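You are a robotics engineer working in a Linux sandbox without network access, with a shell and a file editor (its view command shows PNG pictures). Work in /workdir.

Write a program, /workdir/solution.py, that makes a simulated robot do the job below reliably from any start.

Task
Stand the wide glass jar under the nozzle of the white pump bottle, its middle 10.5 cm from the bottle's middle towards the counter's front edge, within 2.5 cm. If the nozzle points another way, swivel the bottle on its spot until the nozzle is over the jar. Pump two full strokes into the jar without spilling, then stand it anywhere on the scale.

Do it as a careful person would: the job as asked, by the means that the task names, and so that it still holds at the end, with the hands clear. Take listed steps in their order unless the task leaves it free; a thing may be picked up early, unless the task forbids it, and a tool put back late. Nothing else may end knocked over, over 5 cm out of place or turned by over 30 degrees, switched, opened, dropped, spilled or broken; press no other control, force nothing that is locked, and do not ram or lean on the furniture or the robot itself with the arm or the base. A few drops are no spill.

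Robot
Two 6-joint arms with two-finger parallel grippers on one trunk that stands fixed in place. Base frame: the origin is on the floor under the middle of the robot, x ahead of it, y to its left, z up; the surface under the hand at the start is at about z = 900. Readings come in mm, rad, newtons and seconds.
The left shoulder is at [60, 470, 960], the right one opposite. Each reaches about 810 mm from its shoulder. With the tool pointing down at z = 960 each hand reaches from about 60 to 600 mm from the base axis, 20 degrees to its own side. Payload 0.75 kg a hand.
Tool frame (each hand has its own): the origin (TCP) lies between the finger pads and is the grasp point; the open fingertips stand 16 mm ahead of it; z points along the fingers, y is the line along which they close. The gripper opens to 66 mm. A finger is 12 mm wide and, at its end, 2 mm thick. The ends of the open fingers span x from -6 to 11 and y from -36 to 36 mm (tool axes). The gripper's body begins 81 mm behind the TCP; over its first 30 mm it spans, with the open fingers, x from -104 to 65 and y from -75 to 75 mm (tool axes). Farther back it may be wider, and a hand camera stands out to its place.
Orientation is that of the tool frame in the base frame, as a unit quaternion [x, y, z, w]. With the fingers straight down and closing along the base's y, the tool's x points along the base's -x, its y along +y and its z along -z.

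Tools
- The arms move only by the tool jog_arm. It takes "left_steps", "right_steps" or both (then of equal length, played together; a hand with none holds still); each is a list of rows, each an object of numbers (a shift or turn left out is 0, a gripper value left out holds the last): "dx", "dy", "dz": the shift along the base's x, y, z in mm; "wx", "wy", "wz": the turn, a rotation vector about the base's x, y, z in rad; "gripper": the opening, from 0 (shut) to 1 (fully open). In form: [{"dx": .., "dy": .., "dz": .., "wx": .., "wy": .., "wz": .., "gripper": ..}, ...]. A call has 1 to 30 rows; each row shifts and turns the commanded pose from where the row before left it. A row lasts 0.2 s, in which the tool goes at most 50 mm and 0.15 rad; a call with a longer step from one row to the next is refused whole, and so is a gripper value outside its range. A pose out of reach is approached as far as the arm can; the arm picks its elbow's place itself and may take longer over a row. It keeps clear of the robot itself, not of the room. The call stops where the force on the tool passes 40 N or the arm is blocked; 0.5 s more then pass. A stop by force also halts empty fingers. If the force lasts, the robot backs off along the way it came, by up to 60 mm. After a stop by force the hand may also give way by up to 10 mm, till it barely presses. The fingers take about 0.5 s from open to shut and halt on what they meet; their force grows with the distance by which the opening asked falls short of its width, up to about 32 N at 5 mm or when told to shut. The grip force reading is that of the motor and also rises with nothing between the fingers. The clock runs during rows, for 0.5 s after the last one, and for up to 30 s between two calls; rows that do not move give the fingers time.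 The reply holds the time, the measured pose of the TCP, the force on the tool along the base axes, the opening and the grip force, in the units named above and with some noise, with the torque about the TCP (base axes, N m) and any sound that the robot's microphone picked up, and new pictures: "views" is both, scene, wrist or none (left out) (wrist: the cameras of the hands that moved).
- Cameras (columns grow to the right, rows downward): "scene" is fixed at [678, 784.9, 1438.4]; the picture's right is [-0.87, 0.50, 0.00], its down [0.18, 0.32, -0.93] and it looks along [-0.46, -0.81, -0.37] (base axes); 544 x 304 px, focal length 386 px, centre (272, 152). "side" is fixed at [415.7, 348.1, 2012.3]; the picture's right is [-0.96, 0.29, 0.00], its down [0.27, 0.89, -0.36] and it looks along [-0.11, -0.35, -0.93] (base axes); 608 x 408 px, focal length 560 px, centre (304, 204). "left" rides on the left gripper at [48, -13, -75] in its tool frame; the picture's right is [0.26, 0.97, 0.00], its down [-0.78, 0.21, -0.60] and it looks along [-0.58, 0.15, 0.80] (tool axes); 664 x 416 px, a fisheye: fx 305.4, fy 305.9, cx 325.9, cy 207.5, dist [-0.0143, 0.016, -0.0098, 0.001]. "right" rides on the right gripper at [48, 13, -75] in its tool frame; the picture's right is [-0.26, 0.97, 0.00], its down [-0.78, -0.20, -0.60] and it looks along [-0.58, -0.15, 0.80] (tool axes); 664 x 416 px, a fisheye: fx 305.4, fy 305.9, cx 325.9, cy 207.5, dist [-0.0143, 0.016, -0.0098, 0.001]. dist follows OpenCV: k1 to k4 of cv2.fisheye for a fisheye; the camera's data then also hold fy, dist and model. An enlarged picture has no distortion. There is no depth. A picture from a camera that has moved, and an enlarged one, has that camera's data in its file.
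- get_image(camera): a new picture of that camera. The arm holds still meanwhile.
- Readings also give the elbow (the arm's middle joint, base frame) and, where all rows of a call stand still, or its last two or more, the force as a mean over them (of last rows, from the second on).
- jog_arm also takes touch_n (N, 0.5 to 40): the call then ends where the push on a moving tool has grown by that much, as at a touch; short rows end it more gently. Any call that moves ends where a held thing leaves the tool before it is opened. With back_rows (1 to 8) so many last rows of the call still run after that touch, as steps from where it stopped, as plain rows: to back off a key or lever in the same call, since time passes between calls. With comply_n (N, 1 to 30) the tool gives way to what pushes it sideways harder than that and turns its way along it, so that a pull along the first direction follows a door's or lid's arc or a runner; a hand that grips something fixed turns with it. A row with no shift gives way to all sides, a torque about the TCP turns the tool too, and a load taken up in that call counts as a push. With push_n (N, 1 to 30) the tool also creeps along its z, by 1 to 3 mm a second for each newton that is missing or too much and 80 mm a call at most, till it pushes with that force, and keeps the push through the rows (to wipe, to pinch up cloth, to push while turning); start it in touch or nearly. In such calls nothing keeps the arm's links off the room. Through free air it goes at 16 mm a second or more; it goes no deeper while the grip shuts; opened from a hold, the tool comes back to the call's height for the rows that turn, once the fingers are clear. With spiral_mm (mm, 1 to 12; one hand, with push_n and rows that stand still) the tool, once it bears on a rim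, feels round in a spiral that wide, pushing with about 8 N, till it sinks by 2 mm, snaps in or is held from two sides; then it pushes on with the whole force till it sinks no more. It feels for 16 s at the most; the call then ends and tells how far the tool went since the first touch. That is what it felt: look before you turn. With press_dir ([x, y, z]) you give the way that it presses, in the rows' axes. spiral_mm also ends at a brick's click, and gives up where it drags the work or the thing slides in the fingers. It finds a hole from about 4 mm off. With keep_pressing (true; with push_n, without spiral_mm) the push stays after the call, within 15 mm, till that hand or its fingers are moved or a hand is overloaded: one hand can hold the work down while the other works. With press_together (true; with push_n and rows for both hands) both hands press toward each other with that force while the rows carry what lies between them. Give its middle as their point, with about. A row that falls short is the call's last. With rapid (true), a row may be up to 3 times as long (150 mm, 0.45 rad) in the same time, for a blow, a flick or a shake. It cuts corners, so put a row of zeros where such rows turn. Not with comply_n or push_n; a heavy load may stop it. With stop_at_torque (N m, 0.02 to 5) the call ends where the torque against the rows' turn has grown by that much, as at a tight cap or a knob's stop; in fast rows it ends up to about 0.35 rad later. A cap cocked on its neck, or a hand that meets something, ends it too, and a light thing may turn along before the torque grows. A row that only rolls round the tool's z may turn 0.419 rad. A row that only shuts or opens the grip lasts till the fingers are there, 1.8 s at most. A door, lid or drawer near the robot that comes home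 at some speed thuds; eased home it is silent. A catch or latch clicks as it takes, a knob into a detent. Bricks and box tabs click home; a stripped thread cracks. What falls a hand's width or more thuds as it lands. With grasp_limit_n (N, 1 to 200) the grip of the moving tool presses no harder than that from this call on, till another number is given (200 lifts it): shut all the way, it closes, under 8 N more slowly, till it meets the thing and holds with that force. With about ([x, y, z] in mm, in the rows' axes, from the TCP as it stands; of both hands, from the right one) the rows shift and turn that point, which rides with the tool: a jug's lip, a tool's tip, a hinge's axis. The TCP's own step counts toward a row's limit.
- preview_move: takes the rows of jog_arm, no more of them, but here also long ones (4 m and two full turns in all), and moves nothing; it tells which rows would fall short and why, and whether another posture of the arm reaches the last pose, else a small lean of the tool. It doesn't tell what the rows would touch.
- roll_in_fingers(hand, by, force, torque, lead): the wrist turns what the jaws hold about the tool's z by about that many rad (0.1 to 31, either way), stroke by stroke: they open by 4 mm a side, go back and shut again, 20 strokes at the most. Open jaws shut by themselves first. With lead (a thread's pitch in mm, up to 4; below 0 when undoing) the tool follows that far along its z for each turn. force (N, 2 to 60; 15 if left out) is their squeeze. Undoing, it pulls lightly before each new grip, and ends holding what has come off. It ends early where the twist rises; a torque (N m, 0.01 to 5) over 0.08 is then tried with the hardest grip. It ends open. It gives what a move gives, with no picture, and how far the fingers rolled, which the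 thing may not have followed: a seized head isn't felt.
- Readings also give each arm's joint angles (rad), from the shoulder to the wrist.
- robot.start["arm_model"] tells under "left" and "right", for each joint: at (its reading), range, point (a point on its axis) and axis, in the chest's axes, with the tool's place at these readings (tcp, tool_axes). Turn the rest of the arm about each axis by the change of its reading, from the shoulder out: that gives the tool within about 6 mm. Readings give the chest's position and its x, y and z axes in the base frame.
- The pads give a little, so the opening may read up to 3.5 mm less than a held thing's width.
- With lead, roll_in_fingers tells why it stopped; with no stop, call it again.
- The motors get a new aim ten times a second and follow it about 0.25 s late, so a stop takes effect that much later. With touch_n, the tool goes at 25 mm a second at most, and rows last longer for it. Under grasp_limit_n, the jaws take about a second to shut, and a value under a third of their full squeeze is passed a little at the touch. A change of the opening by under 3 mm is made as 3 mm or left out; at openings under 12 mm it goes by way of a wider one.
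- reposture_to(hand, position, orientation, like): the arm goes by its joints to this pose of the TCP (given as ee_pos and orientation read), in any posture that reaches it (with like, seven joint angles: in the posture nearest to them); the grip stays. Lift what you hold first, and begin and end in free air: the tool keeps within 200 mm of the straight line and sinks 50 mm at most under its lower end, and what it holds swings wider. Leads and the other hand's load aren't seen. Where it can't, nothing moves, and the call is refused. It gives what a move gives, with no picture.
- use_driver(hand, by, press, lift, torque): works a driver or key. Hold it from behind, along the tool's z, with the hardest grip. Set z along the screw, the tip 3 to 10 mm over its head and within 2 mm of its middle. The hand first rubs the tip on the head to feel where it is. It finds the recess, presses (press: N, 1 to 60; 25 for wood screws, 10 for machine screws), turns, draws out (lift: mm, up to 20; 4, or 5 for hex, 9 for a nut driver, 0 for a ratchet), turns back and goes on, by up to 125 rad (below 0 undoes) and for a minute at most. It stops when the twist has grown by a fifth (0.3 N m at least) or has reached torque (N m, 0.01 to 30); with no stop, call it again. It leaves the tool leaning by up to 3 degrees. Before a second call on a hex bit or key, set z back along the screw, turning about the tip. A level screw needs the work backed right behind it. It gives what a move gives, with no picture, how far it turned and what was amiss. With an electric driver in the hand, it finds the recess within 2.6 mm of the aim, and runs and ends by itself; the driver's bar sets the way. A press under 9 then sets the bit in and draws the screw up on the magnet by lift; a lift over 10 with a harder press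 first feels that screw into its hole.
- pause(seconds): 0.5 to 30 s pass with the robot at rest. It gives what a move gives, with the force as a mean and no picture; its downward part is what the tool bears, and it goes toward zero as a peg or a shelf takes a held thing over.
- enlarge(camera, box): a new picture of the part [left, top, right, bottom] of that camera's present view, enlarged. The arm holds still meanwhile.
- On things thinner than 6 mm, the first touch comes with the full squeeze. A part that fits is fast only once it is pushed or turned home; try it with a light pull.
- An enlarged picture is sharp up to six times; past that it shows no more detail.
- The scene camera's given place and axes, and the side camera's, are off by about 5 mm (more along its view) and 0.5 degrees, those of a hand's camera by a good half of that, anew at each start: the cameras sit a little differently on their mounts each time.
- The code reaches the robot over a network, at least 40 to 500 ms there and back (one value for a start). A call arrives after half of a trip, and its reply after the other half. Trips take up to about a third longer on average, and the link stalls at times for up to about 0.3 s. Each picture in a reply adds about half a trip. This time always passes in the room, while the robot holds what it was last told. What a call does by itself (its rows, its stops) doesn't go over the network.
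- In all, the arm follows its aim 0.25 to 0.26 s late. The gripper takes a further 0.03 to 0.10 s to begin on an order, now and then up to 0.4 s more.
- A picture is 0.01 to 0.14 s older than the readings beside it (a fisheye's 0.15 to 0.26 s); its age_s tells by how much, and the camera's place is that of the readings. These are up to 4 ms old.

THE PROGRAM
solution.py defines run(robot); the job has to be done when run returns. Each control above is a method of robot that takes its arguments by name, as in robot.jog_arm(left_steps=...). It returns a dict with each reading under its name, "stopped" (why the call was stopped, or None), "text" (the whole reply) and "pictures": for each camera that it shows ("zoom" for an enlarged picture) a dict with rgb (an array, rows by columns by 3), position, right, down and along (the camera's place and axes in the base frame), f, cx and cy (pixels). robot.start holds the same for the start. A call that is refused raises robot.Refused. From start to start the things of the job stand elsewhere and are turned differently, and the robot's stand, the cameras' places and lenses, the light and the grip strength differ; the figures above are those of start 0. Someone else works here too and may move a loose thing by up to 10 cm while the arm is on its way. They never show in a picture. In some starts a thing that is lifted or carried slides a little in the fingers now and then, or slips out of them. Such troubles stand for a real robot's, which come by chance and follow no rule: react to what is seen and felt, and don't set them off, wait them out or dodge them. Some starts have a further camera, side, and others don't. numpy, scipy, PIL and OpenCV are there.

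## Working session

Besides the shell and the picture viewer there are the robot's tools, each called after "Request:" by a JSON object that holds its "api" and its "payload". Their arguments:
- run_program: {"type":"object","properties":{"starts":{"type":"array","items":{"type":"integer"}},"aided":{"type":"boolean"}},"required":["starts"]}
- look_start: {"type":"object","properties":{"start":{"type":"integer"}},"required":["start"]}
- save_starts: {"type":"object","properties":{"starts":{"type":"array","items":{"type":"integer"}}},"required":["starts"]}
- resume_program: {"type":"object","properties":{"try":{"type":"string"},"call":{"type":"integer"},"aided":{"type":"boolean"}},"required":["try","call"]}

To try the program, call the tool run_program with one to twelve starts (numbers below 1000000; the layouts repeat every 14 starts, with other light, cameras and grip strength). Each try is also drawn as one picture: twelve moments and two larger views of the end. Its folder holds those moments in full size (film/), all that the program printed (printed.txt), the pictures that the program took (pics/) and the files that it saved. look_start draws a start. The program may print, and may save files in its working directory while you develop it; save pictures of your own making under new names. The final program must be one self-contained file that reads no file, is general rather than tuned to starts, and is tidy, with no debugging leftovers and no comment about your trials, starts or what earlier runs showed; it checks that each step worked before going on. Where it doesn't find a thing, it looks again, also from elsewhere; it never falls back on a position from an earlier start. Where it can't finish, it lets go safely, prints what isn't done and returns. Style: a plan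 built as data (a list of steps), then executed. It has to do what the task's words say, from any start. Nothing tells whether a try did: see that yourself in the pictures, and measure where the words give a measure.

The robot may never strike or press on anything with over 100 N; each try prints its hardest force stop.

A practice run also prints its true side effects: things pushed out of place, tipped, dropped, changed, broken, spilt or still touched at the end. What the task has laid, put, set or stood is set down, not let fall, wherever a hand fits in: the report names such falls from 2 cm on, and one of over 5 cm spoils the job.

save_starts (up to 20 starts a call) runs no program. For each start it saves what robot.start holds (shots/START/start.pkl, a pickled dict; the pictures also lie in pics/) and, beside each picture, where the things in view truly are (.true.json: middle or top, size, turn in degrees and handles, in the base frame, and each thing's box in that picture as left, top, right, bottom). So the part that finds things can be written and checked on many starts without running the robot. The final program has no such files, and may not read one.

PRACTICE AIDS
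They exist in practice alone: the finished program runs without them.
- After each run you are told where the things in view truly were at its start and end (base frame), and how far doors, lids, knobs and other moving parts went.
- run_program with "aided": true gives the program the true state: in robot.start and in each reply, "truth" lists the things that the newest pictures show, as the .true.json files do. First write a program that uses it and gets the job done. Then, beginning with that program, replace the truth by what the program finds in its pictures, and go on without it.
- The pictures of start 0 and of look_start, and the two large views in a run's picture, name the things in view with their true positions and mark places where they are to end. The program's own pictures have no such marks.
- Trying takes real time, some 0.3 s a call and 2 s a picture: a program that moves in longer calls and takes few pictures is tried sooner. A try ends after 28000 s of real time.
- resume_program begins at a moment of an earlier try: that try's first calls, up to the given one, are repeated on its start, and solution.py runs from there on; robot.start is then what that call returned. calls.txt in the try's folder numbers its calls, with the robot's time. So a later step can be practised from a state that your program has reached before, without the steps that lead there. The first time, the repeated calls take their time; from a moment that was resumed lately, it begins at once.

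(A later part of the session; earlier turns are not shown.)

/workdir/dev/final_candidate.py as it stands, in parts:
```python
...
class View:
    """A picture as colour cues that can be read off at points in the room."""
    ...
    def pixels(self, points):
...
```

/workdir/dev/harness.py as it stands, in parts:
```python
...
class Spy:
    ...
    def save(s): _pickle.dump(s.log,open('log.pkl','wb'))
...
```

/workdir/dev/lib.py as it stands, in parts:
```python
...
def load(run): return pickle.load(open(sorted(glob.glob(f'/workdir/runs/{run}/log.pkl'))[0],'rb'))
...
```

View /workdir/v/a.png

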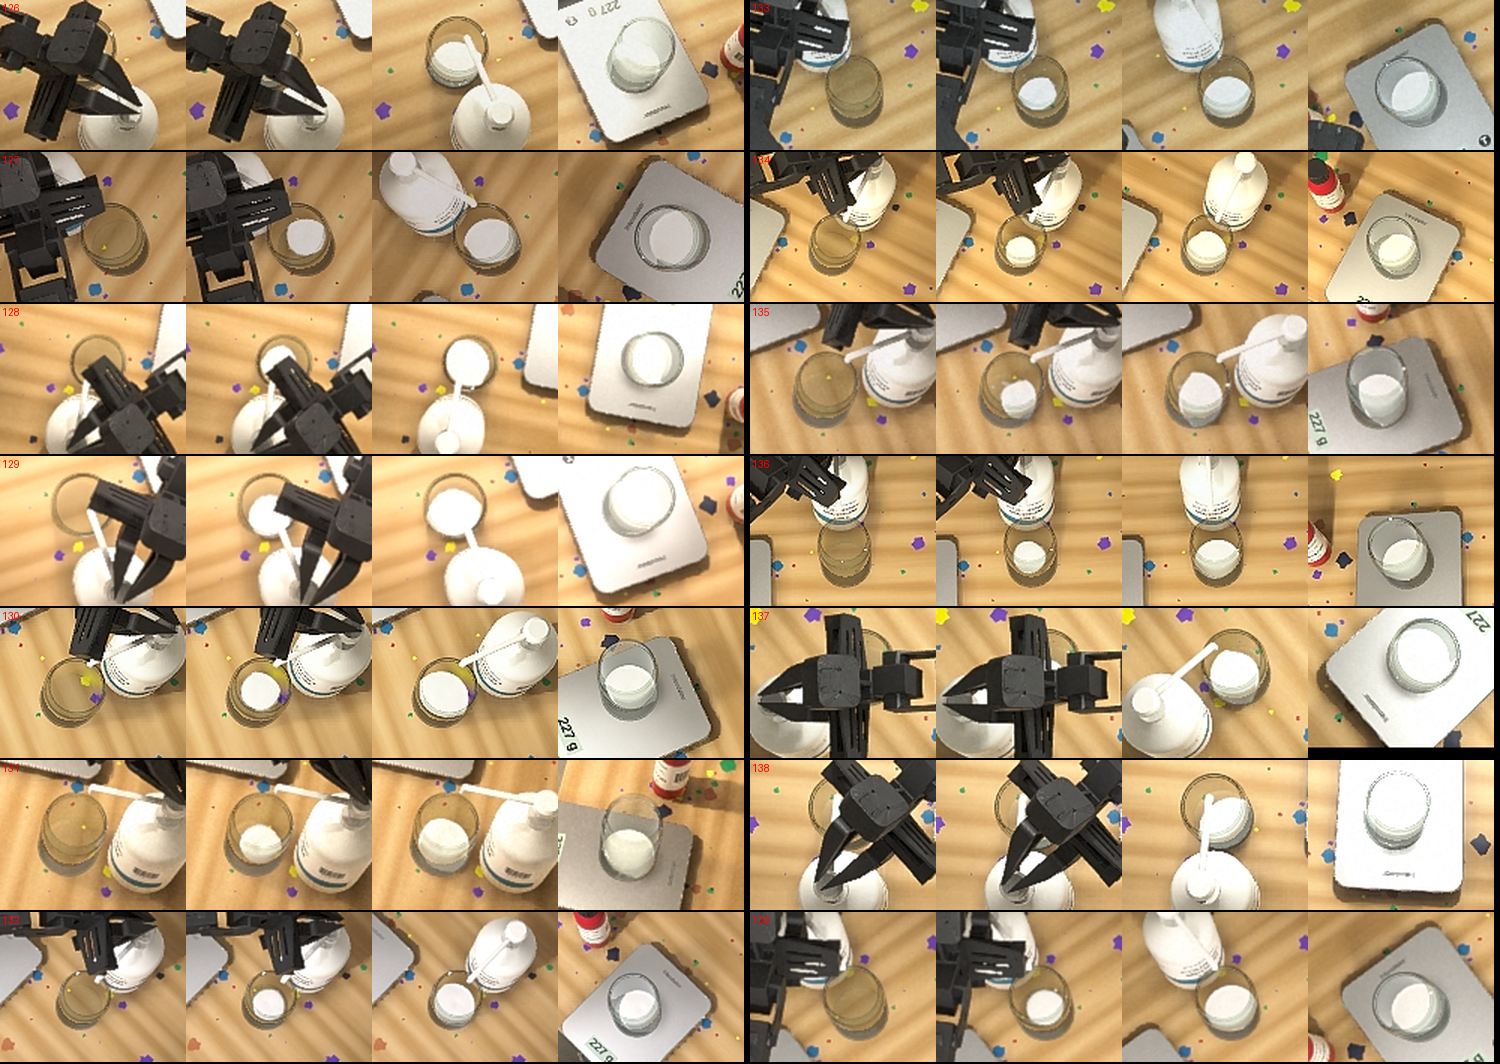

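```bash
cd /workdir && cat > dev/disp.py <<'E'
import sys,glob,json,os
sys.path.insert(0,'.')
import solution as S, numpy as np, cv2
from PIL import Image, ImageDraw
def pic(p):
    d=json.load(open(p[:-4]+'.json')); d['rgb']=np.array(Image.open(p).convert('RGB')); return d
scale={0:(331,200),1:(350,219),2:(334,200),3:(350,200),4:(365,250),5:(333,200),6:(339,250),7:(350,267),8:(350,200),9:(400,207),10:(350,250),11:(400,267),12:(350,200),13:(362,200)}
runs=sorted(glob.glob('runs/026_*')+glob.glob('runs/027_*'),key=lambda r:int(r.split('start')[1]))+['runs/024_start57','runs/024_start59']+['runs/025_start%d'%i for i in range(105,111)]
W=Image.new('RGB',(6*250,4*170))
for i,r in enumerate(runs):
    n=int(r.split('start')[1]); v=S.View('side',pic(sorted(glob.glob(r+'/pics/*side.png'))[-1])); x,y=scale[n%14]
    ys,xs=np.meshgrid(np.linspace(y+75,y-75,246),np.linspace(x-35,x-135,164))
    m=v.pixels(np.dstack([xs,ys,0*xs+918])); im=Image.fromarray(cv2.remap(v.picture['rgb'],m,None,cv2.INTER_CUBIC))
    ImageDraw.Draw(im).text((2,2),str(n),fill=(255,0,0)); W.paste(im,(250*(i%6),170*(i//6)))
W.save('v/a.png')
E
python3 dev/disp.py; cmp solution.py dev/final_candidate.py && cmp solution.py runs/027_start138/solution.py && echo "final file unchanged"
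```

```text
final file unchanged
```

View /workdir/v/a.png

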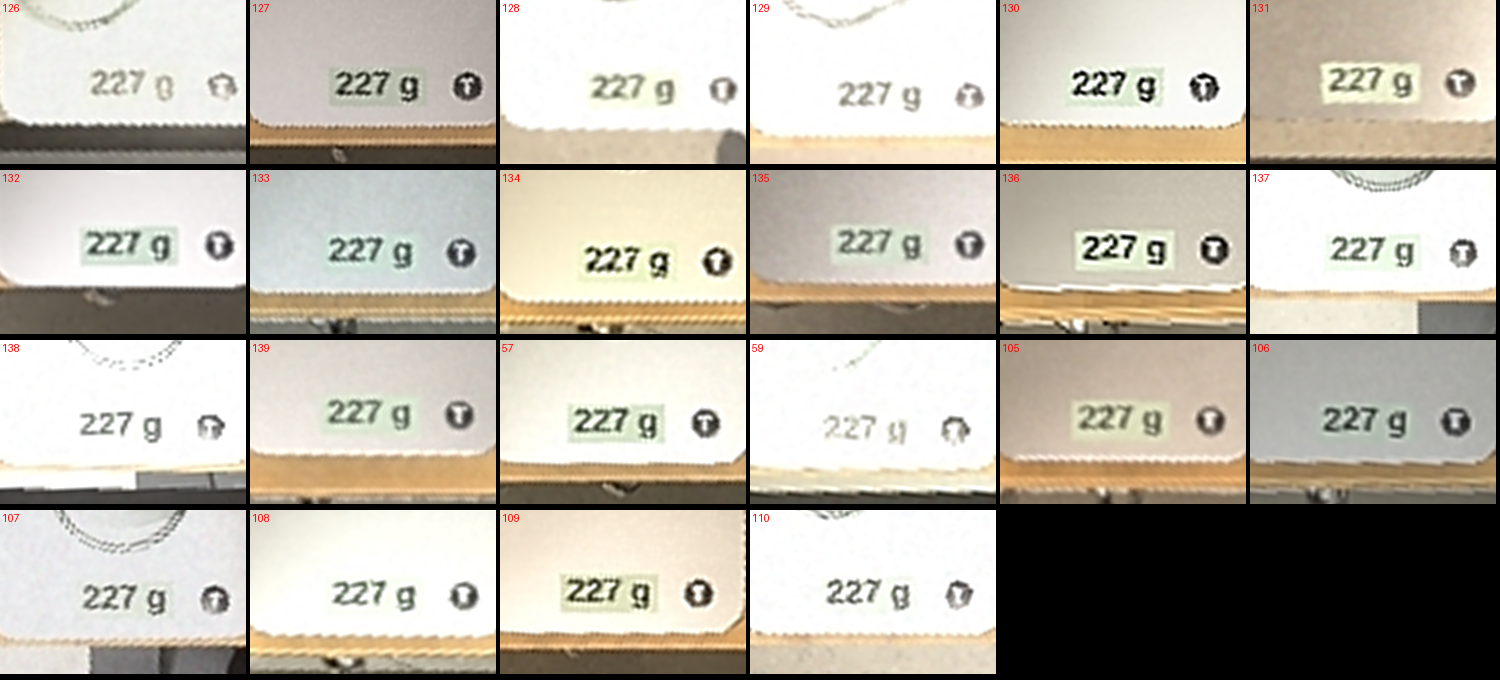

